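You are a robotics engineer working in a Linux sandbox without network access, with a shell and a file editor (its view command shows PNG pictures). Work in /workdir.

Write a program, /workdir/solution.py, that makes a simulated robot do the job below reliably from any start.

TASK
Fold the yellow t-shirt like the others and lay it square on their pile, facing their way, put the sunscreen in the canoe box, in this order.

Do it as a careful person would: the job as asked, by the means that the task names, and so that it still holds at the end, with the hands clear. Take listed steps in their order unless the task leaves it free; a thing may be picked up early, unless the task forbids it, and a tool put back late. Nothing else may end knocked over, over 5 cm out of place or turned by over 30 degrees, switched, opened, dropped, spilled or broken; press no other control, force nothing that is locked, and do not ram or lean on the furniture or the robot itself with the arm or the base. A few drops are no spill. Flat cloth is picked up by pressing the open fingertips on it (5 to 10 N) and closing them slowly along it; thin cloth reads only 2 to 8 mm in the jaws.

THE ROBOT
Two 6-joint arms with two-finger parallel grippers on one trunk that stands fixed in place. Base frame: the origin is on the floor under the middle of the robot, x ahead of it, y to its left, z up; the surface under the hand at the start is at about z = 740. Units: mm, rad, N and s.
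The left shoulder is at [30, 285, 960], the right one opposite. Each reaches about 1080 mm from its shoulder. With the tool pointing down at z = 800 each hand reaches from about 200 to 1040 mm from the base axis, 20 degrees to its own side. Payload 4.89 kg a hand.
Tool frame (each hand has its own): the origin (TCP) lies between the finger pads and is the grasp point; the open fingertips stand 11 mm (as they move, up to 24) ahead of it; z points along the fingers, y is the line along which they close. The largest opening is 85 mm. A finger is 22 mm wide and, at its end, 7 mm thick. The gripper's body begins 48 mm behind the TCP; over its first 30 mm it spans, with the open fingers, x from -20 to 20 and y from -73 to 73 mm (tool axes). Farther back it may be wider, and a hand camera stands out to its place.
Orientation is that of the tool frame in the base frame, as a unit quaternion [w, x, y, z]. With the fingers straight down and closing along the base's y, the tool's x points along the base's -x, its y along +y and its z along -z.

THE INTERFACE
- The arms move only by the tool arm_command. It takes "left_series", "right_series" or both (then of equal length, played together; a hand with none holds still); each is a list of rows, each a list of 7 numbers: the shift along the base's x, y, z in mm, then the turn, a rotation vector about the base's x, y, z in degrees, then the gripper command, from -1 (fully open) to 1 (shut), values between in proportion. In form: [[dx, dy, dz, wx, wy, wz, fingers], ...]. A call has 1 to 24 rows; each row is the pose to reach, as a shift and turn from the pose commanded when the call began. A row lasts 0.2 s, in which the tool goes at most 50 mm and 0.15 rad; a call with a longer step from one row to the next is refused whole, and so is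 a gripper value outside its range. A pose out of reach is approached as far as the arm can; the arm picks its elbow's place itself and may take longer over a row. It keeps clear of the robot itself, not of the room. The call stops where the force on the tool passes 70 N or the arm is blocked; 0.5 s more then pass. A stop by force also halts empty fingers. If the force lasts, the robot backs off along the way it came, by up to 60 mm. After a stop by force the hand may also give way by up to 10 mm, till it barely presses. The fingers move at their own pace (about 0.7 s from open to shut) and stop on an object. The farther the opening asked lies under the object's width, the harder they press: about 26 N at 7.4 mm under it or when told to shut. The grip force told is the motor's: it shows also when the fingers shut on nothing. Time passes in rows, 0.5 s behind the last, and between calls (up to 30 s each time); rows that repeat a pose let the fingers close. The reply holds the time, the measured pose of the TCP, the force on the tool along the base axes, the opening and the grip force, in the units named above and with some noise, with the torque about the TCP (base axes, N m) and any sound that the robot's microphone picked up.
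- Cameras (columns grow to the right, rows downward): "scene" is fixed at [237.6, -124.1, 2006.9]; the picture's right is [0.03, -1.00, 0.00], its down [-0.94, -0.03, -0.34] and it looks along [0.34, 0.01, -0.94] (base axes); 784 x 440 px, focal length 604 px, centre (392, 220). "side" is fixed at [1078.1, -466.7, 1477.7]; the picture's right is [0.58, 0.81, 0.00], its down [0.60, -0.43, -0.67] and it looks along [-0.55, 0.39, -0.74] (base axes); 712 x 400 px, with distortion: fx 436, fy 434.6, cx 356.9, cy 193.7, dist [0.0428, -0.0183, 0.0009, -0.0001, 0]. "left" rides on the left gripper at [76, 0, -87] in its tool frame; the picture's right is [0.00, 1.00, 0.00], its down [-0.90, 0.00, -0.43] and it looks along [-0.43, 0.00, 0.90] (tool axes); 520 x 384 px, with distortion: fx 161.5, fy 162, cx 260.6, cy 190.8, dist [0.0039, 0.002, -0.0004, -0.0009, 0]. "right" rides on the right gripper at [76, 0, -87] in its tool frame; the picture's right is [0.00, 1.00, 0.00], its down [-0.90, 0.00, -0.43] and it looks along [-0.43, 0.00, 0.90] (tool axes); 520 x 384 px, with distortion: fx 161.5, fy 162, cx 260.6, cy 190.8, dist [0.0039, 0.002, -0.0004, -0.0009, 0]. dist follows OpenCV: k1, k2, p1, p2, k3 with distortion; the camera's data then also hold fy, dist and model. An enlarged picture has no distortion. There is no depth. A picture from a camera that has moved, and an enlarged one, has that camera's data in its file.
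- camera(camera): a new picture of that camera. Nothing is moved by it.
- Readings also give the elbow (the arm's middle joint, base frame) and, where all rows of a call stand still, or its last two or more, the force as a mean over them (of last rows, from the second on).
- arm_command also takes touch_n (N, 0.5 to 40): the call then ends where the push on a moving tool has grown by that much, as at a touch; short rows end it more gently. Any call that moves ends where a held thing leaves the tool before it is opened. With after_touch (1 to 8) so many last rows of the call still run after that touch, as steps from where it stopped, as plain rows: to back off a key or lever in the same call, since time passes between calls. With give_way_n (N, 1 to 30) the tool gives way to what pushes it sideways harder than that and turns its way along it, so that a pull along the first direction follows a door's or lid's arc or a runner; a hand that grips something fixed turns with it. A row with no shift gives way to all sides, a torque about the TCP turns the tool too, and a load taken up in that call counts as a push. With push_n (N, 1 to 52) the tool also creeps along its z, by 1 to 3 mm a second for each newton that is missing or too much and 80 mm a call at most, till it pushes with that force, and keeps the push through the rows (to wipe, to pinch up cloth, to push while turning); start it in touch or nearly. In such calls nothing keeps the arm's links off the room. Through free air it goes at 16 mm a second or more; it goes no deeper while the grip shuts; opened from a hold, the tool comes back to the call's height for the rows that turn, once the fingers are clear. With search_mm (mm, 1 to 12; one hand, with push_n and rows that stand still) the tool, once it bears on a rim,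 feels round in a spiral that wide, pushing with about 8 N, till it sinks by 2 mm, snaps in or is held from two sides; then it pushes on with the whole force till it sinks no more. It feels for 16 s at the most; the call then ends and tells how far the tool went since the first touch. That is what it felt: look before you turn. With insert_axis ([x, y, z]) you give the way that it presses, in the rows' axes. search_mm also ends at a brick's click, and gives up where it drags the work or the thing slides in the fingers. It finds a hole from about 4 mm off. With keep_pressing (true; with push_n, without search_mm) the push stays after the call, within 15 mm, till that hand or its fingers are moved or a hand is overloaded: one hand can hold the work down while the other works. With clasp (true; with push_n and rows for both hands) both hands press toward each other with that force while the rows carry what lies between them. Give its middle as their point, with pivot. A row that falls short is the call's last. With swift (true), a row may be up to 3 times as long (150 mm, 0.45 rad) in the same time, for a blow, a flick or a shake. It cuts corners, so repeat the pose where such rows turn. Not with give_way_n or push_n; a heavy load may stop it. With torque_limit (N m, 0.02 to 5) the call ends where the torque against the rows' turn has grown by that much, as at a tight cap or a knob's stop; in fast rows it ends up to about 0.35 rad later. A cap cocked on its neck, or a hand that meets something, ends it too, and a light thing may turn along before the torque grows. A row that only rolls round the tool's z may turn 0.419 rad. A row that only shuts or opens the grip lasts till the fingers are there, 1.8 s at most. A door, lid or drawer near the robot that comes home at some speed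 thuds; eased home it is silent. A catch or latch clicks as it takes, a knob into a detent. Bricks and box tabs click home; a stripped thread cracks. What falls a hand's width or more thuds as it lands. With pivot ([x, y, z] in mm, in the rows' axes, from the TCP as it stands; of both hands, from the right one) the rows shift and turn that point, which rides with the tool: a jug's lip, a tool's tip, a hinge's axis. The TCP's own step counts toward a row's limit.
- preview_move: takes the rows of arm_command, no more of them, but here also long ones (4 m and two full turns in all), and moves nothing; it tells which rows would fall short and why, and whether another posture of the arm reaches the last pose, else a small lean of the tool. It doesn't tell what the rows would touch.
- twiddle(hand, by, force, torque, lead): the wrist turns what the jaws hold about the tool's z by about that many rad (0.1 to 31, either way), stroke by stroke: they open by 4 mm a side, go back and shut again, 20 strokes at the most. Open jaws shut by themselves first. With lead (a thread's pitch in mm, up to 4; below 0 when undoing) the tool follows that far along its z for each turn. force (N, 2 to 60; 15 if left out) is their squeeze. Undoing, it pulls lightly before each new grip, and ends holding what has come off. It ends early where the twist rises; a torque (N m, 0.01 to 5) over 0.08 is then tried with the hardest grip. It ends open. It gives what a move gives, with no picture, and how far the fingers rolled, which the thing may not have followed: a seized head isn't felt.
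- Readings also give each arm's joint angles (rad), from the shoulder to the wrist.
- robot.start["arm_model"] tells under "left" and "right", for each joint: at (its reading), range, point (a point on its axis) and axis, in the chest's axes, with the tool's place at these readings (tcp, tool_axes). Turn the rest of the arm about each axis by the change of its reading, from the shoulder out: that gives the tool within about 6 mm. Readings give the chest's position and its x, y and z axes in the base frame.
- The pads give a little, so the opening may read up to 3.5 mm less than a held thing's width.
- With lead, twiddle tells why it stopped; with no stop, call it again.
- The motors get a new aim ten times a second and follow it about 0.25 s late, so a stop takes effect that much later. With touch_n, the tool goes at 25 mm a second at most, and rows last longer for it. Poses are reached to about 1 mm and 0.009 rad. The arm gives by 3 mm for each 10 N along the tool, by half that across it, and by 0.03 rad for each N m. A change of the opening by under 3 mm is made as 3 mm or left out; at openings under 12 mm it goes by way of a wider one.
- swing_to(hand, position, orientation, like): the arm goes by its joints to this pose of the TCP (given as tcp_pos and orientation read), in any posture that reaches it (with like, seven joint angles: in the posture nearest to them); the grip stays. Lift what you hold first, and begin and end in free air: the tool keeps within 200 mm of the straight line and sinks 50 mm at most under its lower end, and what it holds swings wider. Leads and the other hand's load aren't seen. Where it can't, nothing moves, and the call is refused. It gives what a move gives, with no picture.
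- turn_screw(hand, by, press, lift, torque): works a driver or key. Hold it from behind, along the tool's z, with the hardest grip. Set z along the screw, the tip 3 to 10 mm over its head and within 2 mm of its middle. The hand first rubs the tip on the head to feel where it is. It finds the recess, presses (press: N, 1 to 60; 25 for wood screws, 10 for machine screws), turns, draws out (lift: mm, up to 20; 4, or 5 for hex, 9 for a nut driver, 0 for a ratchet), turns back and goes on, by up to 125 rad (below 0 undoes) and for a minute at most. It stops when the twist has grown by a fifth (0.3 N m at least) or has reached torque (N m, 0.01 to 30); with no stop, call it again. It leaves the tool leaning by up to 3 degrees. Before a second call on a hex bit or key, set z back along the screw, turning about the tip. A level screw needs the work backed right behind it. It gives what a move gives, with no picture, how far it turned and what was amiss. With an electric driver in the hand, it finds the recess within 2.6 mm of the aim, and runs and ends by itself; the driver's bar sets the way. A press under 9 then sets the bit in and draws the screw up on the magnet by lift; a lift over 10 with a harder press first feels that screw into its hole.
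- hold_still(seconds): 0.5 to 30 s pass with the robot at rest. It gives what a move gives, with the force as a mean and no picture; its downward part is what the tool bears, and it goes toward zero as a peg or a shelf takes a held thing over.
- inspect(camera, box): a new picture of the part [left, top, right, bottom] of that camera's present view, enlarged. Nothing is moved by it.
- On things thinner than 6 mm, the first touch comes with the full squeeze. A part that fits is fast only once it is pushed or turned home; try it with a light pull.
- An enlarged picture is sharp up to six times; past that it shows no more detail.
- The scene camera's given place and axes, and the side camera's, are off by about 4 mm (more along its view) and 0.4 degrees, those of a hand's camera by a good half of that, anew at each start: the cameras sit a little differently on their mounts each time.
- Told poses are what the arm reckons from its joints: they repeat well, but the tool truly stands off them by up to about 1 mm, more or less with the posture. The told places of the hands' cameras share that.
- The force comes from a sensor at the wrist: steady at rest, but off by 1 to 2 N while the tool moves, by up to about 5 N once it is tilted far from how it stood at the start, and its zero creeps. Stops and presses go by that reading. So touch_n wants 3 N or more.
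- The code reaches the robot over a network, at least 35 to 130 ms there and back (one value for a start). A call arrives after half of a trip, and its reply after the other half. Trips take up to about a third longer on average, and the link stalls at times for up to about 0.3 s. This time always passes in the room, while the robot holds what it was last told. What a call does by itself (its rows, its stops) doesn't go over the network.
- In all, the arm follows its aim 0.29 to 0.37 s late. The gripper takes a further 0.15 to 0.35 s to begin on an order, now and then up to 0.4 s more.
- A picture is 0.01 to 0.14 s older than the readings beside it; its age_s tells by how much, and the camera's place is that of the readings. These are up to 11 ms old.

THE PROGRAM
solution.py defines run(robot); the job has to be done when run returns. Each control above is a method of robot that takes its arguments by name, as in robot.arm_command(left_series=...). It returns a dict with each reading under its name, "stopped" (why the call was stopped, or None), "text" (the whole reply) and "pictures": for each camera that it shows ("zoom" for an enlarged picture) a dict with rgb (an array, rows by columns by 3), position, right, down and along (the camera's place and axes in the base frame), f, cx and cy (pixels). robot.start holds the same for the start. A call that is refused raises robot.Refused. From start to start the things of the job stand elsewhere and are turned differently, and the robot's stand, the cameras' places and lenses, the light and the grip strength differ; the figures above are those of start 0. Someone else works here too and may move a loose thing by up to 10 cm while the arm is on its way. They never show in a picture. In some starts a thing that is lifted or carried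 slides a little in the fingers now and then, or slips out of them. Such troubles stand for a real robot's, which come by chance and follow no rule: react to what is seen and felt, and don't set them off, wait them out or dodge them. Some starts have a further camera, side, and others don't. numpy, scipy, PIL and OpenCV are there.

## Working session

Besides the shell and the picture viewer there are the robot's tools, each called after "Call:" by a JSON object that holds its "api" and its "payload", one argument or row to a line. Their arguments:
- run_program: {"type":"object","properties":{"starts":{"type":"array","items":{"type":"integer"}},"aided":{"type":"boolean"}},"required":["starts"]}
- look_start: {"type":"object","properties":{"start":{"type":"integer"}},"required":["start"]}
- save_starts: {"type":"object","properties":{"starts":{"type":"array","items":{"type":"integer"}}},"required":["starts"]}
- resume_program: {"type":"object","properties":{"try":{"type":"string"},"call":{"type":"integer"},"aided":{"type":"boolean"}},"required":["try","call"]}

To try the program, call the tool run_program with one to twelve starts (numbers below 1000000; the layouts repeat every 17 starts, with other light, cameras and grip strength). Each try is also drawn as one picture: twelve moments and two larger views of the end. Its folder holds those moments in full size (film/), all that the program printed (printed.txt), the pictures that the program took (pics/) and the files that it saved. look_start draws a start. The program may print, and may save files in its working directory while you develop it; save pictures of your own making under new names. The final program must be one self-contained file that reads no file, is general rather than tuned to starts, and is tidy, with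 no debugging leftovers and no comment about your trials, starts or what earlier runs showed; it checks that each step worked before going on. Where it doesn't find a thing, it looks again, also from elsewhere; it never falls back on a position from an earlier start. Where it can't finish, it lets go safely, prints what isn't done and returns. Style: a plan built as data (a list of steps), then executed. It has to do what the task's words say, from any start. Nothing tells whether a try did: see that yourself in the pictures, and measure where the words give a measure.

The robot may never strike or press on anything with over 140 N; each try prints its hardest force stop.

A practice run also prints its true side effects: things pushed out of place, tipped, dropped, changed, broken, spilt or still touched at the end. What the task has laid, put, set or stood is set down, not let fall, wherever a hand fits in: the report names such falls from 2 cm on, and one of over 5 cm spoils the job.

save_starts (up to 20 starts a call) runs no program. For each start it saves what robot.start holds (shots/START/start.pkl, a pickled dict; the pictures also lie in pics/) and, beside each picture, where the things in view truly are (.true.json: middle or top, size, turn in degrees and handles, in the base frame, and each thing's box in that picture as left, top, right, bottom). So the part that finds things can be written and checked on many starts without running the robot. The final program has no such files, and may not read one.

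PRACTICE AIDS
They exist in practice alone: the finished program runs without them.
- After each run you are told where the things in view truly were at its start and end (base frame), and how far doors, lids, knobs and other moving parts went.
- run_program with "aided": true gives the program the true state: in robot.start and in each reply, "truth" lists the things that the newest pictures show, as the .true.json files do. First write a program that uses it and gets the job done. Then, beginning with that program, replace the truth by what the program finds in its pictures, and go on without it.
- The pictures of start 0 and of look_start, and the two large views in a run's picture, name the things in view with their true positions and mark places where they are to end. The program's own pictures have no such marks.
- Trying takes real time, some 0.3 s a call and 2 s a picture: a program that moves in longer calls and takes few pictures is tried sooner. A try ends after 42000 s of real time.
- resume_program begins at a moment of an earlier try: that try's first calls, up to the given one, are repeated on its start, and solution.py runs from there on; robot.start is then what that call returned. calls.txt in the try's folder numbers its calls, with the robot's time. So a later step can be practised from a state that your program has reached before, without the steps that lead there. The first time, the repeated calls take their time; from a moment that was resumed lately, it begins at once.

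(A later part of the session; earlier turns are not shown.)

```bash
cd /workdir; ls; ls dev; cat dev/final.py; cat dev/b8.py; ls runs | tail -20
```

```text
__pycache__
dev
pics
runs
shots
solution.py
start0
b0.py
b1.py
b2.py
b3.py
b4.py
b5.py
b6.py
b7.py
b8.py
build.py
d1.py
e1.py
e2.py
e3.py
e4.py
f1.py
f2.py
fake.py
final.py
final_solution.py
kin.py
layouts.json
lib.py
m0.py
m1.py
m2.py
m2_015.py
m2_016.py
m2_017.py
m2_018.py
m2_019.py
m2_020.py
m2_old.py
mid.py
orth.py
p1.py
p2.py
s1.py
searchtest.py
seq.py
sheet.py
stage.py
sum.sh
tips.py
vis.py
vt.py
world.py
import re
head='''"""Folds the yellow t-shirt, lays it on the pile of folded ones, and boxes the sunscreen.

The shirt is lifted along one fold line and laid face down, its other side is folded in, and
it is folded in half. Then it is drawn before the pile and up onto it. All places come from
the cameras. Lengths are in mm and angles in degrees; heights count from the table top.
"""
'''
s=head+''.join(open(f'/workdir/dev/m{i}.py').read() for i in range(3))
s=''.join(l for l in s.splitlines(True) if not re.match(r'\s*note\(',l))
open('/workdir/dev/final_solution.py','w').write(s)
VARIANTS={}
_move=Arms.move; STATE={'n':0}
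def move(s,*a,**kw):
    if s.asked['right']==0 and s.width('right')>25 and STATE['n']>=0:
        STATE['n']+=1
        if STATE['n']==2:
            STATE['n']=-1; p=s.pose('right')
            q=p.but(xy=vec(450,-230),height=140,yaw=0); _move(s,right=[q,q.but(yaw=90,lean=vec(0,-62),height=50)])
            s.set_fingers(['right'],[70,70,70]); _move(s,right=[s.pose('right').back(90).but(height=150),p.but(width=60)]); s.set_fingers(['right'],[0,0]); note('DROPPED')
    return _move(s,*a,**kw)
Arms.move=move
PLAN[:]=PLAN[-1:]
020_start2205
020_start293173
020_start42731
020_start542084
020_start640986
020_start655110
020_start740160
020_start850891
020_start885564
020_start91463
020_start917441
021_start204
021_start206
021_start210
021_start213
021_start216
021_start219
022_start226
022_start233
022_start236
```

```bash
cd /workdir; python dev/final.py; cat dev/final_solution.py | sed -n 1,480p
```

```text
"""Folds the yellow t-shirt, lays it on the pile of folded ones, and boxes the sunscreen.

The shirt is lifted along one fold line and laid face down, its other side is folded in, and
it is folded in half. Then it is drawn before the pile and up onto it. All places come from
the cameras. Lengths are in mm and angles in degrees; heights count from the table top.
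"""
import cv2
import numpy as np
from scipy.interpolate import CubicHermiteSpline
from scipy.spatial import cKDTree
from scipy.spatial.transform import Rotation

HANDS = ("left", "right")
SIDE = {"left": 1, "right": -1}
TABLE = 740.0                   # height of the table top
TIP = 24.0                      # nearly shut fingertips, ahead of the TCP
CAMERA = np.array([76.0, 0.0, -87.0])   # hand camera, in the tool frame
OPEN = 85.0


class Trouble(Exception):
    """A step cannot go on."""


class Again(Trouble):
    """A step has to be begun anew."""


# ---------------------------------------------------------------- geometry

def vec(*parts):
    return np.array(parts, float)


def unit(v):
    return v / np.linalg.norm(v)


def ray(degrees):
    return vec(np.cos(np.radians(degrees)), np.sin(np.radians(degrees)))


def bearing(v):
    return float(np.degrees(np.arctan2(v[1], v[0])))


def wrap(degrees):
    return (degrees + 180.0) % 360.0 - 180.0


class Frame:
    """A place on the table with a heading: u runs along it, v to its left."""

    def __init__(self, origin, heading):
        self.origin, self.heading = np.array(origin, float), float(heading)
        self.u, self.v = ray(heading), ray(heading + 90)

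    def at(self, u, v):
        return self.origin + u * self.u + v * self.v

    def local(self, points):
        return (points - self.origin) @ np.stack([self.u, self.v], 1)


class Pose:
    """A hand's pose: its fingertips' place and height over the table, its yaw (at 0 the
    fingers close along y), the lean of its body (degrees toward x, y) and its opening."""

    def __init__(self, xy, height, yaw, width=None, lean=(0, 0)):
        self.xy, self.height, self.yaw = np.array(xy, float), float(height), float(yaw)
        self.width, self.lean = width, np.array(lean, float)

    def but(self, **changes):
        return Pose(**{**vars(self), **changes})

    def rotation(self):
        tilt = Rotation.from_rotvec(np.radians([-self.lean[1], self.lean[0], 0]))
        return tilt * Rotation.from_euler("yz", [180, self.yaw], degrees=True)

    def tcp(self):
        return vec(*self.xy, TABLE + self.height) - self.rotation().apply([0, 0, TIP])

    def back(self, distance):
        """The pose drawn back along its fingers."""
        shift = -self.rotation().apply([0, 0, distance])
        return self.but(xy=self.xy + shift[:2], height=self.height + shift[2])

    def toward(self, other, part):
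        return Pose(**{key: value + (getattr(other, key) - value) * part
                       for key, value in vars(self).items()})


def arm_base(hand):
    return vec(60, 420 * SIDE[hand], 960)


def arm_geometry(hand, pose):
    """The arm's azimuth at a pose, and the distance from its shoulder to its wrist."""
    z = pose.rotation().apply([0, 0, 1])
    wrist = pose.tcp() - 242 * z - arm_base(hand)
    offset = np.arcsin(min(1.0, 134 / np.linalg.norm(wrist[:2])))
    azimuth = bearing(wrist) + SIDE[hand] * np.degrees(offset)
    ahead, aside = vec(*ray(azimuth), 0), vec(*ray(azimuth + 90), 0)
    wrist = wrist - 100 * unit(np.cross(z, aside))
    return azimuth, float(np.hypot(wrist @ ahead, wrist[2]))


def within_reach(hand, pose, toward=None, ahead=0.0):
    """The pose, leaning as little further (toward the arm's base) as the reach needs.
    It leans about the point that lies so far ahead of the fingertips."""
    if toward is None:
        toward = unit(arm_base(hand)[:2] - pose.xy)
    for degrees in range(50):
        for sign in (1, -1):
            leaning = pose.back(-ahead).but(lean=pose.lean + sign * degrees * toward).back(ahead)
            if 165 < arm_geometry(hand, leaning)[1] < 795:
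                return leaning
    raise Trouble("a place is out of the %s hand's reach" % hand)


def unwound(hand, pose):
    """The pose with its yaw counted the way round that the wrist can roll."""
    azimuth = arm_geometry(hand, pose)[0]
    return pose.but(yaw=azimuth + wrap(pose.yaw - azimuth))


# ---------------------------------------------------------------- the arms

class Arms:
    """Moves the hands through poses and keeps the newest readings."""

    def __init__(self, robot):
        self.robot, self.reading = robot, robot.start
        self.asked = {h: self.width(h) if self.squeeze(h) < 2 else 0.0 for h in HANDS}

    def width(self, hand):
        return self.reading[hand + "_width"]

    def squeeze(self, hand):
        return self.reading[hand + "_grasp_force"]

    def holds(self, hand):
        return self.asked[hand] == 0 and self.width(hand) > 1.0

    def pose(self, hand):
        w, x, y, z = self.reading[hand + "_orientation"]
        rotation = Rotation.from_quat([x, y, z, w])
        up = -rotation.apply([0, 0, 1])
        lean = ray(bearing(up)) * np.degrees(np.arccos(min(1.0, up[2])))
        tips = np.array(self.reading[hand + "_tcp_pos"]) - TIP * up
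        pose = Pose(tips[:2], tips[2] - TABLE, 0, self.asked[hand], lean)
        level = Rotation.from_rotvec(np.radians([lean[1], -lean[0], 0])) * rotation
        return unwound(hand, pose.but(yaw=bearing(level.apply([0, 1, 0])) - 90))

    def play(self, tracks, **options):
        """Sends one row for each pose of the hands' tracks, which are equally long."""
        for first in range(0, len(next(iter(tracks.values()))), 24):
            series = {}
            for hand, track in tracks.items():
                now, rows = self.pose(hand), track[first:first + 24]
                series[hand + "_series"] = [
                    [*(row.tcp() - now.tcp()).tolist(),
                     *(row.rotation() * now.rotation().inv()).as_rotvec(degrees=True).tolist(),
                     float(np.clip(1 - 2 * row.width / OPEN, -1, 1))] for row in rows]
                self.asked[hand] = rows[-1].width
            self.reading = self.robot.arm_command(**series, **options)
            if options:
                continue
            for hand, track in tracks.items():
                goal = track[first:first + 24][-1]
                miss = np.linalg.norm(self.pose(hand).tcp() - goal.tcp())
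                if self.reading["stopped"] or miss > 12:
                    raise Trouble("the %s hand did not get through (%s)"
                                  % (hand, self.reading["stopped"] or "it fell short"))

    def move(self, step=44, **ways):
        """Takes the hands through their lists of poses, leg by leg together."""
        now = {hand: self.pose(hand) for hand in ways}
        tracks = {hand: [] for hand in ways}
        for leg in range(max(map(len, ways.values()))):
            goals, rows = {}, 1
            for hand, way in ways.items():
                goal = unwound(hand, within_reach(hand, way[min(leg, len(way) - 1)]))
                goals[hand] = goal.but(width=now[hand].width) if goal.width is None else goal
                turn = np.hypot(goal.yaw - now[hand].yaw, np.linalg.norm(goal.lean - now[hand].lean))
                rows = max(rows, np.linalg.norm(goal.tcp() - now[hand].tcp()) / step, turn / 7.5)
            rows = int(np.ceil(rows))
            for hand in ways:
                tracks[hand] += [now[hand].toward(goals[hand], (k + 1) / rows) for k in range(rows)]
            now = goals
        self.play(tracks)

    def feel_way(self, **goals):
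        """Takes the hands slowly toward their poses; whether they met something on the way."""
        tracks = {}
        for hand, goal in goals.items():
            now, goal = self.pose(hand), unwound(hand, goal)
            tracks[hand] = [now.toward(goal.but(width=now.width), (k + 1) / 24) for k in range(24)]
        self.play(tracks, touch_n=5)
        return bool(self.reading["stopped"])

    def set_fingers(self, hands, widths, **options):
        self.play({h: [self.pose(h).but(width=w) for w in widths] for h in hands}, **options)


# ---------------------------------------------------------------- pictures

CLEAR_ROWS = 215                # a hand camera's rows that the fingers leave free


def project(picture, points):
    """Pixels of base-frame points."""
    offset = points - np.asarray(picture["position"])
    depth = np.maximum(offset @ np.asarray(picture["along"]), 1.0)
    x, y = (offset @ np.asarray(picture[axis]) / depth for axis in ("right", "down"))
    if picture.get("dist") is not None:
        k1, k2, p1, p2 = picture["dist"][:4]
        r2 = np.minimum(x * x + y * y, 9.0)
        gain = 1 + k1 * r2 + k2 * r2 * r2
        x, y = (x * gain + 2 * p1 * x * y + p2 * (r2 + 2 * x * x),
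                y * gain + 2 * p2 * x * y + p1 * (r2 + 2 * y * y))
    return np.stack([picture["f"] * x + picture["cx"],
                     picture.get("fy", picture["f"]) * y + picture["cy"]], -1)


class Blob:
    """A patch of one colour: its outline at a height, and whether the view cuts it off."""

    def __init__(self, outline, height, cut):
        self.outline, self.height, self.cut = outline, height, cut
        moments = cv2.moments(outline.astype(np.float32))
        self.area = moments["m00"]
        self.middle = vec(moments["m10"], moments["m01"]) / self.area

    def farthest(self, direction):
        return self.outline[np.argmax(self.outline @ direction)]

    def rectangle(self):
        """The least rectangle round it: a frame along its longer side, and its two sides."""
        middle, sides, angle = cv2.minAreaRect(self.outline.astype(np.float32))
        return Frame(middle, angle if sides[0] > sides[1] else angle + 90), max(sides), min(sides)

    def depth_of(self, point):
        """How far a point lies inside the outline (below 0: outside)."""
        return cv2.pointPolygonTest(self.outline.astype(np.float32), tuple(map(float, point)), True)


class TopView:
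    """A picture redrawn as seen from straight above, true at one height over the table.
    Colours are told relative to the table's, which takes out the camera's colour cast."""

    def __init__(self, picture, middle, radius, height):
        self.picture, self.height = picture, height
        self.scale = max(0.5, radius / 400)
        self.corner = np.asarray(middle, float) - radius
        steps = np.arange(0, 2 * radius, self.scale)
        x, y = np.meshgrid(self.corner[0] + steps, self.corner[1] + steps)
        pixels = project(picture, np.dstack([x, y, np.full_like(x, TABLE + height)])).astype(np.float32)
        image = picture["rgb"].astype(np.float32)
        self.seen = ((pixels >= 1) & (pixels <= vec(*image.shape[1::-1]) - 2)).all(-1)
        image = cv2.GaussianBlur(image, (0, 0), 0.7)
        self.rgb = cv2.remap(image, pixels[..., 0], pixels[..., 1], cv2.INTER_LINEAR) + 4
        red, _, blue = self.rgb.transpose(2, 0, 1)
        cool = self.seen & (blue > 0.97 * red) & (blue < 1.7 * red) & (blue > 65)
        self.table = np.median(self.rgb[cool], 0) if cool.sum() > 200 else vec(100, 114, 125)
        shade = np.log(self.rgb / self.table)
        self.redness, self.yellowness = shade[..., 0] - shade[..., 1], shade[..., 1] - shade[..., 2]
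        self.light = shade.mean(-1)

    def mask(self, colour):
        r, y, light = self.redness, self.yellowness, self.light
        return self.seen & {
            "table": lambda: (abs(r) < 0.12) & (abs(y) < 0.12) & (light > -0.55),
            "yellow": lambda: (y > 0.55) & (r > 0.15) & (r < 0.28 + 0.36 * y),
            "orange": lambda: (y > 0.45) & (r > 0.28 + 0.38 * y),
            "white": lambda: (light > 0.35) & (abs(r - 0.15) < 0.2) & (abs(y - 0.15) < 0.22),
            "pale": lambda: (light > 0.1) & (abs(r - 0.15) < 0.2) & (y < 0.45),
            "green": lambda: (y - r > 0.15) & (r < 0.08) & (light < -0.1),
        }[colour]()

    def area_of(self, blob):
        cells = np.round((blob.outline - self.corner) / self.scale).astype(np.int32)
        return cv2.fillPoly(np.zeros(self.seen.shape, np.uint8), [cells], 1)

    def near(self, blob, distance):
        """The cells that lie in a patch or within a distance of it (below 0: so far inside)."""
        size = 2 * int(abs(distance) / self.scale) + 1
        grow = cv2.dilate if distance > 0 else cv2.erode
        return grow(self.area_of(blob), np.ones((size, size), np.uint8)) > 0

    def surrounded(self, blob):
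        """Whether it is mostly the table that shows round a patch."""
        ring = self.near(blob, 30) & ~self.near(blob, 10)
        return (ring & self.mask("table")).sum() > 0.5 * ring.sum()

    def blobs(self, *colours, least=100.0, gap=2.0, inside=None):
        """The patches of these colours, if need be inside another one, the largest first."""
        mask = np.any([self.mask(colour) for colour in colours], 0).astype(np.uint8)
        if inside:
            mask &= self.near(inside, -8)
        disc = cv2.getStructuringElement(cv2.MORPH_ELLIPSE, (2 * int(np.ceil(gap / self.scale)) + 1,) * 2)
        mask = cv2.morphologyEx(mask, cv2.MORPH_OPEN, np.ones((3, 3), np.uint8))
        mask = cv2.morphologyEx(mask, cv2.MORPH_CLOSE, disc)
        inner = cv2.erode(self.seen.astype(np.uint8), np.ones((5, 5), np.uint8), borderValue=0)
        found = []
        for contour in cv2.findContours(mask, cv2.RETR_EXTERNAL, cv2.CHAIN_APPROX_NONE)[0]:
            if cv2.contourArea(contour) * self.scale ** 2 >= least:
                cells = contour[:, 0]
                cut = not inner[cells[:, 1], cells[:, 0]].all()
                found.append(Blob(self.corner + cells * self.scale, self.height, cut))
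        return sorted(found, key=lambda blob: -blob.area)


class Block:
    """A roughly rectangular patch: a frame at its middle, its length and its width."""

    def __init__(self, blob, heading):
        self.blob = blob
        for _ in range(3):
            u, v = Frame(blob.middle, heading).local(blob.outline).T
            amid = abs(u - (u.max() + u.min()) / 2) < 0.36 * np.ptp(u)
            sides = [amid & (abs(v - np.median(v[amid & (s * v > 0)])) < 15) for s in (1, -1)]
            left, right = (np.polyfit(u[side], v[side], 1) for side in sides)
            heading += np.degrees(np.arctan((left[0] + right[0]) / 2))
        self.length, self.width = np.ptp(u), left[1] - right[1]
        middle = Frame(blob.middle, heading).at((u.max() + u.min()) / 2, (left[1] + right[1]) / 2)
        self.frame = Frame(middle, heading)

    def end_u(self, offset):
        """Where the patch ends ahead, over a finger's width at this offset from the middle."""
        u, v = self.frame.local(self.blob.outline).T
        return np.median(u[(abs(v - offset) < 11) & (u > 0)])

    def left_v(self, offset):
        """Where the patch ends to the left, at this offset ahead of the middle."""
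        u, v = self.frame.local(self.blob.outline).T
        return v[abs(u - offset) < 11].max()


def left_edge(blob, heading):
    """A frame along the long, straight left edge of a patch."""
    rough = Frame(blob.middle, heading)
    u, v = rough.local(blob.outline).T
    side = (abs(u - (u.max() + u.min()) / 2) < 0.42 * np.ptp(u)) & (v > v.max() - 70)
    slope, offset = np.polyfit(u[side], v[side], 1)
    return Frame(rough.at(0, offset), heading + np.degrees(np.arctan(slope)))


class OpenShirt:
    """A t-shirt lying open: a frame from the collar's top toward the hem, and its measures."""

    def __init__(self, blob):
        self.blob = blob
        points, tree = blob.outline[::6], cKDTree(blob.outline)

        def lopsidedness(heading):
            across = ray(heading + 90)
            return tree.query(points - 2 * np.outer((points - blob.middle) @ across, across))[0].mean()

        rough = Frame(blob.middle, min(range(-90, 90), key=lopsidedness))
        self.lopsided = lopsidedness(rough.heading)
        tips = [blob.farthest(s * rough.v) for s in (1, -1)]
        if rough.local(np.mean(tips, 0))[0] > 0:
            rough, tips = Frame(blob.middle, rough.heading + 180), tips[::-1]
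        hem = [blob.farthest(rough.u + s * rough.v) for s in (1, -1)]
        axis = Frame(np.mean(hem, 0), bearing(hem[0] - hem[1] + tips[0] - tips[1]) - 90)
        u, v = axis.local(blob.outline).T
        self.length = -u.min()
        self.frame = Frame(axis.at(u.min(), 0), axis.heading)
        self.half_hem = np.linalg.norm(hem[0] - hem[1]) / 2
        self.half_span = np.linalg.norm(tips[0] - tips[1]) / 2
        self.tip_u = self.frame.local(np.mean(tips, 0))[0]

    def shoulder_u(self, offset):
        """How far below the collar's top the shoulders lie, this far from the middle."""
        u, v = self.frame.local(self.blob.outline).T
        return np.mean([u[abs(v - s * offset) < 2].min() for s in (1, -1)])


def level_seen_twice(pictures, middle, radius=50):
    """The height over the table at which two pictures of a patterned top agree."""
    x, y = np.meshgrid(*(np.arange(m - radius, m + radius, 2.0) for m in middle))

    def agreement(height):
        patches = []
        for picture in pictures:
            pixels = project(picture, np.dstack([x, y, np.full_like(x, TABLE + height)])).astype(np.float32)
            patches.append(cv2.remap(picture["rgb"], pixels[..., 0], pixels[..., 1], cv2.INTER_LINEAR))
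        return cv2.matchTemplate(*patches, cv2.TM_CCOEFF_NORMED)[0, 0]

    return float(max(range(0, 150), key=agreement))


class Table:
    """The table top's extent, as far as it has been seen."""

    def __init__(self, picture):
        self.top = False
        self.add(picture)

    def add(self, picture):
        view = TopView(picture, (600, 100), 900, 0)
        self.top = self.top | view.mask("table")
        solid = cv2.morphologyEx(self.top.astype(np.uint8), cv2.MORPH_OPEN, np.ones((9, 9), np.uint8))
        labels = cv2.connectedComponents(solid)[1]
        top = labels == np.bincount(labels[labels > 0], minlength=2).argmax()
        ends = [np.flatnonzero(top.sum(axis) > 0.25 * top.sum(axis).max())[[0, -1]] for axis in (0, 1)]
        self.low, self.high = view.corner + view.scale * np.array(ends).T

    def margin(self, points):
        """How far the outermost of the points lies inside the edges."""
        return min((points - self.low).min(), (self.high - points).min())


# ---------------------------------------------------------------- looking

LOOKOUTS = np.array([(700, 270), (860, 270), (470, 270), (740, 30)], float)    # of the left hand


class Job:
    """What the steps share: the robot, its arms and what has been seen so far."""

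    def __init__(self, robot):
        self.robot, self.arms = robot, Arms(robot)
        self.table = Table(robot.start["pictures"]["scene"])
        self.shirt = self.pile = self.pile_top = None
        self.cloth = None       # where the shirt was last seen or laid
        self.size = None        # the length and width that it is to have when folded
        self.emblem = None      # where in the pile's frame its print is to lie

    def picture(self, hand, wide=False):
        if wide:
            picture = self.robot.camera(camera=hand)["pictures"][hand]
            return {**picture, "rgb": picture["rgb"][:CLEAR_ROWS]}
        return self.robot.inspect(camera=hand, box=[110, 0, 410, CLEAR_ROWS])["pictures"]["zoom"]

    def over(self, hand, place, height, yaw):
        """The pose that has the hand's camera at this height, with the place amid its view."""
        pose = Pose(place + ray(yaw) * (CAMERA[0] - 0.1 * height), height + CAMERA[2] - TIP, yaw)
        return within_reach(hand, pose, ahead=pose.height)

    def search(self, hand, name, colour, level, areas):
        """Where a thing roughly is. Looks over the table from one place after another."""
        for place in LOOKOUTS * (1, SIDE[hand]):
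            self.arms.move(**{hand: [self.over(hand, place, 480, 0)]})
            view = TopView(self.picture(hand, wide=True), place, 650, level)
            self.table.add(view.picture)
            for blob in view.blobs(colour):
                if areas[0] < blob.area < areas[1] and self.table.margin(blob.middle) > 15 and view.surrounded(blob):
                    return blob.middle
        raise Trouble("the %s is not to be seen" % name)

    def find(self, hand, name, colours, place, radius, level, yaw, least, other=None):
        """Looks down on a thing near a place, again till all of it is in the middle of the
        view. What covers the other place, if one is given, is not the thing."""
        for _ in range(5):
            self.arms.move(**{hand: [self.over(hand, place, level + 1.75 * radius, yaw)]})
            view = TopView(self.picture(hand), place, 1.5 * radius, level)
            blobs = [b for b in view.blobs(*colours, least=least)
                     if self.table.margin(b.middle) > 0 and (other is None or b.depth_of(other) < -20)]
            blob = max(blobs, key=lambda b: b.depth_of(place), default=None)
            if blob and not blob.cut and np.linalg.norm(blob.middle - place) < 0.3 * radius:
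                return blob, view
            if blob is None or np.linalg.norm(blob.middle - place) < 0.1 * radius:
                radius = min(1.3 * radius, 340)
            place = blob.middle if blob else place
        raise Trouble("the %s is not to be seen whole" % name)

    def find_cloth(self, radius, level, turn=-90):
        blob, view = self.find("left", "shirt", ["yellow"], self.cloth.origin, radius, level,
                               self.cloth.heading + turn, 12000, self.pile.frame.origin)
        self.cloth = Frame(blob.middle, self.cloth.heading)
        return blob, view

    def find_pile(self, place, level):
        """The pile's top, heading from its collar to its fold, where most of its print is."""
        blob, view = self.find("left", "pile", ["yellow"], place, 170, level, -30, 12000)
        printed = [patch.middle for patch in view.blobs("pale", "orange", least=300, inside=blob)]
        facing = np.mean(printed, 0) - blob.middle if printed else vec(1, 0)
        headings = wrap(blob.rectangle()[0].heading + vec(0, 90, 180, 270))
```

```bash
cd /workdir; cat dev/final_solution.py | sed -n 481,1000p
```

```text
        return Block(blob, max(headings, key=lambda heading: facing @ ray(heading))), view

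    def unmoved(self, hand, blob, place, colour=None):
        """Whether a thing below a hand still covers the table where it was seen to,
        and, if its colour is given, no more than that."""
        view = TopView(self.picture(hand), place, 100, blob.height)
        changed = view.mask("table") & view.near(blob, -12)
        if colour:
            changed |= view.mask(colour) & ~view.near(blob, 12)
        return changed.sum() * view.scale ** 2 < 400


# ---------------------------------------------------------------- handling cloth

class Pinch:
    """A pinch on cloth. The fingers close along a bearing; the one ahead comes down on the
    anchor and stays there, unless the pinch is even, which gathers both sides to the anchor."""

    def __init__(self, anchor, toward, width, yaw_near, level=4, lean=(0, 0), even=False):
        yaw = min((toward - 90, toward + 90), key=lambda y: abs(wrap(y - yaw_near)))
        self.drift = ray(toward) * (0 if even else 0.5)     # of the hand, as the gap narrows
        self.pose = Pose(anchor - self.drift * width, level, yaw, width, lean)

    def opened(self, hand, further=0):
        pose = self.pose.but(xy=self.pose.xy + self.drift * further, width=self.pose.width + further)
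        return within_reach(hand, pose, ray(pose.yaw))


def press_and_shut(arms, pinches, further):
    """Presses the open fingertips on the cloth and shuts them along it."""
    poses = {hand: pinch.opened(hand, further) for hand, pinch in pinches.items()}
    arms.move(**{hand: [pose.but(height=pose.height + 35), pose, pose] for hand, pose in poses.items()})
    arms.play({hand: [arms.pose(hand)] * 2 for hand in poses}, push_n=7)
    tracks = {}
    for hand, pinch in pinches.items():
        now, wide = arms.pose(hand), poses[hand].width
        tracks[hand] = [now.but(xy=now.xy + pinch.drift * (wide - max(width, 4)), width=width)
                        for width in [*np.linspace(wide, 18, 4)[1:], 0, 0, 0, 0]]
    arms.play(tracks, push_n=7)
    slack = [hand for hand in pinches if arms.squeeze(hand) < 9 and arms.width(hand) > 4.5]
    if slack:
        arms.set_fingers(slack, [16, 0, 0])


def take_cloth(job, blob, pinches):
    """Pinches the cloth up. A hand that gets too little of it tries a wider pinch."""
    poses = {hand: pinch.opened(hand) for hand, pinch in pinches.items()}
    job.arms.move(**{hand: [pose.but(height=pose.height + 75)] for hand, pose in poses.items()})
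    if not all(job.unmoved(hand, blob, pose.xy) for hand, pose in poses.items()):
        raise Again("the shirt has been moved")
    empty = pinches
    for further in (0, 8, 16):
        if further:
            let_go(job, empty)
        press_and_shut(job.arms, empty, further)
        empty = {hand: pinch for hand, pinch in empty.items() if job.arms.width(hand) < 2}
        if not empty:
            return
    let_go(job, pinches)
    raise Again("the fingers did not get hold of the shirt")


def carry(job, step, **ways):
    """Moves hands that hold the shirt, and makes sure that they still do."""
    job.arms.move(step, **ways)
    if not all(map(job.arms.holds, ways)):
        set_down(job)
        raise Again("the shirt slipped from the fingers")


def set_down(job):
    """Sets down whatever is held, and opens the hands and lifts them clear."""
    holding = [hand for hand in HANDS if job.arms.holds(hand)]
    if holding:
        job.arms.feel_way(**{hand: job.arms.pose(hand).but(height=15) for hand in holding})
        let_go(job, holding, 60)
    poses = {hand: job.arms.pose(hand) for hand in HANDS}
    job.arms.move(**{hand: [pose.but(height=max(pose.height, 180), width=60)] for hand, pose in poses.items()})


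def let_go(job, hands, width=26):
    """Opens the fingers a little and draws them back."""
    opened = {hand: job.arms.pose(hand).but(width=width) for hand in hands}
    clear = {hand: pose.but(xy=pose.back(50).xy, height=pose.height + 65) for hand, pose in opened.items()}
    job.arms.move(22, **{hand: [opened[hand]] * 4 + [clear[hand]] for hand in hands})


def arch(start, end, parts, rise, sag=0):
    """Poses over an arch, along which a flap is folded over. It rises by a share of its
    span, and its far side may sag."""
    last, rise = 0.85 * np.pi, rise * np.linalg.norm(end.xy - start.xy)
    poses = []
    for angle in np.linspace(0, last, parts + 1)[1:]:
        part = (1 - np.cos(angle)) / (1 - np.cos(last))
        lift = rise * (np.sin(angle) - part * np.sin(last))
        lift -= sag * np.interp(part, [0.5, 0.8, 0.92, 1], [0, 1, 0.85, 0])
        pose = start.toward(end, part)
        poses.append(pose.but(height=pose.height + lift))
    return poses


def towing_slant(start, goal):
    """The side (a bearing in its own frame) by which to pull a flat thing from one frame to
    another, so that it comes round in one even curve."""
    slant = 0.0
    for _ in range(8):
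        tails = [frame.origin - 90 * ray(frame.heading + slant) for frame in (start, goal)]
        slant = wrap(bearing(tails[1] - tails[0]) - (start.heading + goal.heading) / 2)
    return slant


def towing_path(start, goal, grip, spacing):
    """The way to pull a point (in a flat thing's own frame) so that the thing trails from one
    frame to another: the point's places, and the thing's headings there."""
    reach, slant = np.linalg.norm(grip), bearing(grip)
    trail = reach + 7000 / reach
    ways = [ray(frame.heading + slant) for frame in (start, goal)]
    tails = [frame.at(*grip) - trail * way for frame, way in zip((start, goal), ways)]
    curve = CubicHermiteSpline([0, 1], tails, np.array(ways) * np.linalg.norm(tails[1] - tails[0]))
    parts = np.linspace(0, 1, 80)
    angles = np.degrees(np.unwrap(np.arctan2(*curve(parts, 1).T[::-1])))
    places = curve(parts) + trail * ray(angles).T
    gone = np.append(0, np.cumsum(np.linalg.norm(np.diff(places, axis=0), axis=1)))
    picks = np.searchsorted(gone, np.linspace(0, gone[-1], int(gone[-1] / spacing) + 2)[1:] - 1e-6)
    return places[picks], angles[picks] - angles[0] + start.heading


def stand_aside(job, hand):
    """Takes a hand out of the other one's way and view."""
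    now = job.arms.pose(hand)
    if now.xy[1] * SIDE[hand] < 250 or now.height < 190:
        job.arms.move(**{hand: [now.but(height=max(now.height, 170), lean=(0, 0)),
                                Pose((580, 290 * SIDE[hand]), 220, np.clip(now.yaw, -90, 90))]})


# ---------------------------------------------------------------- the shirt

STRIP_HEADING = -12.0           # of the shirt lying face down, from its hem to its collar
ROUNDED_EDGES = vec(6, 9)       # length and width of the pile that its top does not show
FOLDED_HEIGHT = 19.0            # of one shirt in the pile
BEND_LOSS = 37.0                # length of cloth that goes into the bend of the half fold
TRAILING = vec(8, 4)            # how far the towed shirt stays behind the hand's way
ALLOWANCES = (18, 18, 20, 25)   # how far it may lie off the pile's middle, look after look


def survey(job):
    """Finds the table, the open shirt and the pile, and measures the pile."""
    job.arms.move(left=[job.over("left", LOOKOUTS[0], 480, 0)], right=[job.over("right", vec(620, -220), 480, 90)])
    job.table.add(job.picture("right", wide=True))
    job.cloth = Frame(job.search("left", "shirt", "yellow", 0, (80000, 300000)), 0)
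    pile, above = job.find_pile(job.search("left", "pile", "yellow", 30, (15000, 80000)), 30)
    now = job.arms.pose("left")
    job.arms.move(left=[now.but(xy=now.xy + 130 * ray(now.yaw - 90))])
    level = level_seen_twice([above.picture, job.picture("left")], pile.frame.origin)
    job.pile, view = job.find_pile(pile.frame.origin, level - 6)
    job.pile_top = FOLDED_HEIGHT * np.ceil((level - 4) / FOLDED_HEIGHT)
    job.size = vec(job.pile.length, job.pile.width) + ROUNDED_EDGES
    job.emblem = emblem_on(job.pile.blob, view, job.pile.frame)
    if job.emblem is None:
        raise Again("the front of the pile's top shirt does not show")


def turn_over(job):
    """Lifts the shirt by the ends of one fold line, so that this side falls in, turns it
    round and lays it face down with the hem toward the robot."""
    stand_aside(job, "right")
    blob, _ = job.find_cloth(300, 3, turn=0)
    shirt = job.shirt = OpenShirt(blob)
    frame, heading = shirt.frame, shirt.frame.heading
    if shirt.lopsided > 15:
        raise Trouble("the shirt does not lie open")
    fold = job.size[1] / 2 + 8
    shoulder, hem = frame.at(shirt.shoulder_u(fold) + 14, fold), frame.at(shirt.length - 16, fold)
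    hem_yaw = arm_geometry("left", Pose(hem, 0, 0))[0] - 166
    pinches = {"right": Pinch(shoulder, heading + 90, 36, heading, lean=15 * frame.u, even=True),
               "left": Pinch(hem, hem_yaw + 90, 36, hem_yaw, even=True)}
    job.arms.move(left=[Pose(hem, 150, hem_yaw, 36)], right=[Pose(shoulder - 250 * frame.v, 150, heading, 36)])
    take_cloth(job, blob, pinches)

    half, middle = np.linalg.norm(hem - shoulder) / 2 + 3, (hem + shoulder) / 2
    left_limit = min(frame.origin[1] + 160, job.pile.blob.outline[:, 1].min() - 75)
    laid = Frame((max(360, job.table.low[0] + 105) + half * ray(STRIP_HEADING)[0],
                  left_limit - half * ray(STRIP_HEADING)[1]), STRIP_HEADING)
    drop, about = shirt.half_span + fold, STRIP_HEADING + 180
    lifting = [(middle - 15, heading, 45),
               (vec(min(middle[0] - 40, laid.origin[0] + 100), middle[1] - 40), heading + 22, 230)]
    turning = [(laid.at(30, -165), about / 2, drop + 50), (laid.at(40, -drop), about - 25, drop + 40),
               *[(laid.at(0, -drop - 100), about, drop + 18)] * 4]
    laying = [(laid.at(0, v), about, height)
              for v, height in ((6 - drop, drop - 50), (-203, 175), (-93, 80), (-30, 30), (0, 16))]
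    for keys, step in ((lifting, 28), (turning, 35), (laying, 22)):
        carry(job, step, **{
            hand: [Pose(place + SIDE[hand] * half * ray(angle), height, pinch.pose.yaw + angle - heading,
                        lean=pinch.pose.lean if keys is lifting else (0, 0)) for place, angle, height in keys]
            for hand, pinch in pinches.items()})
    let_go(job, HANDS)
    job.cloth = Frame(laid.at(0, -135), STRIP_HEADING)


def fold_side(job):
    """Folds the other side in, by the hem's corner and the sleeve's end."""
    stand_aside(job, "right")
    blob, shirt = job.find_cloth(235, 5)[0], job.shirt
    edge = left_edge(blob, job.cloth.heading)
    if np.ptp(edge.local(blob.outline)[:, 1]) < job.size[1] + 25:
        return
    heading, fold = edge.heading, -job.size[1]
    corner, tip = blob.farthest(-edge.u - edge.v), blob.farthest(0.25 * edge.u - edge.v)
    collar_u, (hem_u, hem_v) = edge.local(blob.outline)[:, 0].max(), edge.local(corner)
    flap = fold - hem_v
    if abs(collar_u - hem_u - shirt.length) > 40 or not 35 < flap < 110:
        raise Trouble("the shirt did not come to lie flat with one side folded in")
    take_cloth(job, blob, {
        "left": Pinch(corner + 13 * edge.u + 26 * edge.v, heading + 90, 38, heading),
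        "right": Pinch(tip + 33 * ray(heading + 103), heading + 103, 42, heading + 120)})
    ways = {}
    for hand, u, free, height, lean in (
            ("left", hem_u + 10, flap - 26, 30, 50),
            ("right", collar_u - shirt.tip_u - 7, shirt.half_span + fold / 2 - 42, 62, 25)):
        start, reach = job.arms.pose(hand), np.sqrt(max(free ** 2 - (height - 10) ** 2, 0))
        end = start.but(xy=edge.at(u, fold + reach), height=height, lean=lean * edge.v)
        ways[hand] = arch(start, end, 8, 0.45)
    carry(job, 22, **ways)
    let_go(job, HANDS, 30)
    job.cloth = Frame(edge.at(collar_u - shirt.length / 2, fold / 2), heading)


def fold_in_half(job):
    """Folds the shoulders over toward the hem, which brings the front and the collar on top.
    The hands stay low, so that the sleeves cannot swing out."""
    stand_aside(job, "right")
    strip = Block(job.find_cloth(190, 8)[0], job.cloth.heading)
    frame = job.cloth = strip.frame
    if strip.length < job.size[0] + 45:
        return
    if abs(strip.width - job.size[1]) > 35 or abs(strip.length - job.shirt.length) > 45:
        raise Trouble("the shirt's sides are not folded in evenly")
    across = {"left": strip.width / 2 - 18, "right": 21 - strip.width / 2}
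    take_cloth(job, strip.blob, {
        hand: Pinch(frame.at(strip.end_u(across[hand]) - 32, across[hand]), frame.heading + 180, 37,
                    frame.heading - SIDE[hand] * 90, 8, lean * frame.u)
        for hand, lean in (("left", 2), ("right", 6))})
    fold_u = strip.length / 2 - BEND_LOSS - job.size[0]
    ways = {}
    for hand, slack in (("left", 25), ("right", 19)):
        start = job.arms.pose(hand)
        mirrored = 2 * fold_u + BEND_LOSS - frame.local(start.xy)[0]
        end = start.but(xy=frame.at(mirrored + slack, across[hand] + 2 * SIDE[hand]),
                        height=58, lean=-10 * frame.u)
        ways[hand] = arch(start, end, 10, 0.33, 25)
    carry(job, 23, **ways)
    let_go(job, HANDS)
    job.cloth = Frame(frame.at(fold_u - job.size[0] / 2, 0), frame.heading)


def find_package(job):
    """The folded shirt's outline. Its place is reckoned from the fold, which lies firmest."""
    blob, view = job.find_cloth(160, 22)
    package = Block(blob, job.cloth.heading)
    job.cloth = Frame(package.frame.at((package.length - job.size[0]) / 2, 0), package.frame.heading)
    if max(abs(vec(package.length, package.width) - job.size)) > 45:
        raise Trouble("the folded shirt is not of the pile's size")
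    emblem = emblem_on(blob, view, job.cloth)
    if emblem is not None:
        job.emblem[0] = emblem[0]
    return package


def emblem_on(blob, view, frame):
    """The place in a frame of the pale part of a shirt's print, or None if it is covered."""
    patches = view.blobs("pale", least=1200, inside=blob)
    return frame.local(patches[0].middle) if patches else None


def edge_pinch(job, frame, slant, level, lean):
    """The point near the folded shirt's edge, at a bearing in its frame, to pull it by, and
    the pinch there. It closes across the edge, so that it leaves no pleat."""
    shares = abs(ray(slant)) / (job.size / 2 - 34)
    grip = ray(slant) / shares.max()
    outward = frame.heading + bearing(grip * (shares == shares.max()))
    return grip, Pinch(frame.at(*grip), outward + 180, 45, frame.heading - 45, level, lean * ray(outward))


def line_up(job):
    """Draws the folded shirt over the table till it lies before the pile, facing its way."""
    stand_aside(job, "right")
    job.pile, _ = job.find_pile(job.pile.frame.origin, job.pile.blob.height)
    package, pile, gap = find_package(job), job.pile.frame, job.size[0] + 45
    corners = np.array([(u, v) for u in (-0.5, 0.5) for v in (-0.5, 0.5)]) * job.size
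    for slant in range(38, 60, 4):
        goal = Frame(pile.at(-gap, -gap * np.tan(np.radians(slant))), pile.heading)
        if job.table.margin(np.array([goal.at(*corner) for corner in corners])) > 0:
            break
    frame = job.cloth
    if abs(wrap(goal.heading - frame.heading)) < 12 and np.linalg.norm(goal.origin - frame.origin) < 60:
        return
    grip, pinch = edge_pinch(job, frame, towing_slant(frame, goal), 12, 10)
    take_cloth(job, package.blob, {"left": pinch})
    carry(job, 25, left=[Pose(place, 24, pinch.pose.yaw + heading - frame.heading)
                         for place, heading in zip(*towing_path(frame, goal, grip, 20))])
    let_go(job, ["left"], 30)
    job.cloth = goal


def lay_on_pile(job):
    """Lifts a corner of the fold and draws the shirt up onto the pile."""
    pile = job.pile = job.find_pile(job.pile.frame.origin, job.pile.blob.height)[0]
    package, grip = find_package(job), job.size / 2 - (36, 32)
    frame, corner = job.cloth, package.left_v(package.length / 2 - 36)
    take_cloth(job, package.blob, {"left": Pinch(frame.at(grip[0], corner - 29), frame.heading + 180, 45,
                                                 frame.heading - 90, 12, 10 * frame.u)})
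    goal = Frame(pile.frame.at(*TRAILING), pile.frame.heading - 2)
    places, headings = towing_path(frame, goal, grip, 38)
    poses = []
    for place, heading in zip(places, headings):
        to_pile, to_go = -pile.blob.depth_of(place), np.linalg.norm(places[-1] - place)
        rising = np.interp(to_pile, [34, 35, 145], [job.pile_top + 101, job.pile_top + 76, 35])
        sinking = job.pile_top + np.interp(to_go, [0, 25, 110, 190], [26, 34, 74, 104])
        poses.append(Pose(place, min(rising, sinking), heading - 90))
    carry(job, 45, left=poses)
    let_go(job, ["left"], 30)


def square_up(job):
    """Measures how the shirt lies on the pile, and draws it into place if it is off."""
    pile = job.pile.frame
    for allowed in ALLOWANCES:
        blob, view = job.find("left", "shirt", ["yellow"], pile.origin, 170,
                              job.pile.blob.height + 28, pile.heading - 90, 12000)
        emblem = emblem_on(blob, view, pile)
        if emblem is None:
            raise Trouble("the shirt's front does not show")
        off = emblem - job.emblem
        if max(abs(off)) < allowed:
            return
        if allowed == ALLOWANCES[-1]:
            raise Trouble("the shirt does not lie square on the pile")
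        slant = bearing(-off)
        grip, pinch = edge_pinch(job, Frame(pile.at(*off), pile.heading), slant, job.pile_top + 10, 0)
        take_cloth(job, blob, {"left": pinch})
        lifted = job.arms.pose("left").back(15)
        carry(job, 12, left=[lifted, lifted.but(xy=pile.at(*(grip + 5 * ray(slant))))])
        let_go(job, ["left"], 30)


# ---------------------------------------------------------------- the sunscreen

BOTTLE_HEIGHT, BOTTLE_WIDTH, BOX_HEIGHT = 98.0, 38.0, 55.0


def find_box(job, place=None):
    if place is None:
        place = job.search("right", "canoe box", "green", BOX_HEIGHT, (6000, 40000))
    return job.find("right", "canoe box", ["green"], place, 150, BOX_HEIGHT, 0, 6000)


def is_filled(box, view):
    """Whether the sunscreen shows inside the box's rim."""
    return any(box.depth_of(blob.middle) > 8 for blob in view.blobs("orange", least=150))


def bottle_in(view, place, colours):
    """The patch of these colours, of the bottle's size at most, that is nearest to a place."""
    blobs = [blob for blob in view.blobs(*colours, least=200, gap=2 if len(colours) == 1 else 16)
             if blob.area < 6000 and blob.depth_of(place) > -60]
    if not blobs:
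        raise Again("the sunscreen has gone from its place")
    return max(blobs, key=lambda blob: blob.depth_of(place))


def bottle_top(picture, place, standing):
    """The outline of the bottle's cap, or of all of it if it lies on its side."""
    colours, level = (["white"], BOTTLE_HEIGHT) if standing else (["white", "orange"], BOTTLE_WIDTH / 2)
    return bottle_in(TopView(picture, place, 110, level), place, colours)


def find_bottle(job):
    """Looks straight down on the bottle: its outline, and whether it stands."""
    place = job.search("right", "sunscreen", "orange", 40, (150, 6000))
    for _ in range(3):
        yaw = 90 if place[1] < -LOOKOUTS[0][1] else -90
        job.arms.move(right=[Pose(place + CAMERA[0] * ray(yaw), 150, yaw)])
        picture = job.picture("right")
        blob = bottle_in(TopView(picture, place, 110, 60), place, ["orange", "white"])
        place, looked_at = blob.middle, place
        if np.linalg.norm(place - looked_at) < 12:
            break
    _, length, width = blob.rectangle()
    standing = length < 1.8 * width
    return bottle_top(picture, place, standing), standing


def box_sunscreen(job):
    """Takes the bottle from above and sets it down in the middle of the box."""
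    arms = job.arms
    stand_aside(job, "left")
    box, view = find_box(job)
    if is_filled(box, view):
        return
    bottle, standing = find_bottle(job)
    place, box_heading = bottle.rectangle()[0], box.rectangle()[0].heading
    if standing:
        height, yaw = BOTTLE_HEIGHT - 60, box_heading % 180 - 90
    else:
        height, yaw = 3.0, (place.heading + 90) % 180 - 90
    clear = height + BOX_HEIGHT + 40
    lean = max((within_reach("right", Pose(spot, clear + 20, yaw), ahead=-TIP).lean
                for spot in (place.origin, box.middle)), key=np.linalg.norm)

    def holding(spot, level, heading=yaw, width=None):
        return Pose(spot, level, heading, width).back(TIP).but(lean=lean).back(-TIP)

    grip = holding(place.origin, height, width=72)
    arms.move(right=[grip.back(105)])
    seen = bottle_top(job.picture("right"), place.origin, standing)
    if seen.depth_of(place.origin) < -2:
        raise Again("the sunscreen has been moved")
    if not arms.feel_way(right=grip):
        arms.set_fingers(["right"], [50, 0, 0])
    if abs(arms.width("right") - BOTTLE_WIDTH) > 8:
        let_go(job, ["right"], OPEN)
        raise Again("the fingers did not get hold of the sunscreen")

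    try:
        arms.move(30, right=[holding(place.origin, clear)])
        for _ in range(3):
            spot = box.rectangle()[0]
            heading = yaw if standing else yaw + (spot.heading - yaw + 90) % 180 - 90
            arms.move(30, right=[holding(spot.origin, clear, heading)])
            if job.unmoved("right", box, spot.origin, "green"):
                break
            box, _ = find_box(job, spot.origin)
        else:
            raise Trouble("the canoe box does not stay in its place")
        arms.feel_way(right=holding(spot.origin, height - 12, heading))
    except Trouble:
        arms.set_fingers(["right"], [0, 0])
        if arms.holds("right"):
            raise
    let_go(job, ["right"], BOTTLE_WIDTH + 16)
    if not is_filled(*find_box(job, box.middle)):
        raise Again("the sunscreen slipped from the fingers")


# ---------------------------------------------------------------- the plan

PLAN = [
    ("find the shirt and the pile", survey),
    ("fold one side in and turn the shirt over", turn_over),
    ("fold the other side in", fold_side),
    ("fold the shirt in half", fold_in_half),
    ("line the shirt up with the pile", line_up),
    ("lay the shirt on the pile", lay_on_pile),
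    ("square it up with the pile", square_up),
    ("put the sunscreen in the canoe box", box_sunscreen),
]


def perform(job, step, attempts=4):
    """Carries a step out, and begins it anew where it asks for that."""
    for left in reversed(range(attempts)):
        try:
            return step(job)
        except Again:
            if not left:
                raise


def run(robot):
    job = Job(robot)
    for number, (name, step) in enumerate(PLAN):
        try:
            perform(job, step)
        except Exception as trouble:
            print("Could not %s: %s." % (name, trouble))
            print("Not done:", "; ".join(name for name, _ in PLAN[number:]) + ".")
            try:
                set_down(job)
            except (Trouble, robot.Refused) as further:
                print("The hands are not clear: %s." % further)
            return
    print("The shirt lies folded on the pile, and the sunscreen is in the canoe box.")
```

```bash
cd /workdir; cat dev/build.py; ls runs/022_start226; cat runs/022_start226/printed.txt | tail -30; tail -20 runs/022_start226/calls.txt | cut -c1-300; tail -30 runs/022_start226/log.txt | cut -c1-250
```

```text
import sys,json
L=json.load(open('/workdir/dev/layouts.json'))
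src=''.join(open(f'/workdir/dev/{n}.py').read() for n in ('m0','m1','m2','d1'))
src+='SHIRTS=%r\n'%{int(i):[v[k]['centre'][:2] for k in ('shirt','pile')] for i,v in L.items()}+open(sys.argv[1]).read()
open(sys.argv[2] if len(sys.argv)>2 else '/workdir/solution.py','w').write(src)
calls.txt
film
film.png
log.txt
pics
printed.txt
solution.py
Could not put the sunscreen in the canoe box: the right hand did not get through (stopped in row 24 (right hand): the arm was blocked; the commanded pose is now the measured one).
Not done: put the sunscreen in the canoe box.
The hands are not clear: the right hand did not get through (stopped in row 6 (right hand): the arm was blocked (forearm on something outside); the commanded pose is now the measured one).
1 1.6 s arm_command
2 1.7 s camera
3 3.4 s arm_command
4 3.5 s inspect
5 5.1 s arm_command
6 5.2 s camera
7 8.6 s arm_command
8 8.7 s inspect
9 11.7 s arm_command
10 11.8 s inspect
11 17.3 s arm_command
12 19.9 s arm_command
13 21.5 s arm_command
14 27.2 s arm_command
15 28.4 s arm_command
16 32.2 s arm_command
17 34.5 s arm_command
STEP box_sunscreen 0
  t=1.6   | r (727 -269) h368 y0 F[0, 0, 0] w85.1 g0 
  t=3.4   | r (790 -276) h207 y0 F[0, 0, 0] w85.1 g0 
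FOUND canoe box [749.4, -276.5] 15393 null
  t=5.1   | r (727 -269) h368 y0 F[0, 0, 0] w85.1 g0 
  t=8.6   | r (852 -224) h150 y-90 F[-1, 0, 0] w85.1 g0 
  bottle [856.6, -147.6] 36.5 36.5
  t=11.7   | r (856 -148) h142 y-8 F[0, -1, 0] w72.3 g0 
  at hover [-2.4, 1.5] 332.8 304.0
  t=17.3 {'touch_n': 5}  | r (856 -147) h37 y-8 F[0, 0, 0] w72.3 g0 
  t=19.9   | r (856 -147) h37 y-8 F[0, 0, 0] w35.6 g40 
  t=21.5   | r (856 -147) h133 y-8 F[0, 0, -1] w35.6 g41 
  t=27.2  stopped in row 24 (right hand): the arm was blocked; the commanded pose is now the measured one | r (450 -229) h56 y82 F[3, 2, 0] w35.6 g41 
  t=28.4   | r (449 -229) h56 y82 F[3, 2, -1] w35.6 g41 
TROUBLE the right hand did not get through (stopped in row 24 (right hand): the arm was blocked; the commanded pose is now the measured one)
  t=32.2 {'touch_n': 5} stopped in row 16 (right hand): the force on the tool changed by as much as was asked; the commanded pose now lies on the row's line, as far along as the tool got | r (449 -228) h33 y82 F[3, 3, 2] w35.6 g41 
  t=34.5  stopped in row 6 (right hand): the arm was blocked (forearm on something outside); the commanded pose is now the measured one | r (447 -228) h35 y82 F[2, 2, 0] w59.7 g0 
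END {}
```

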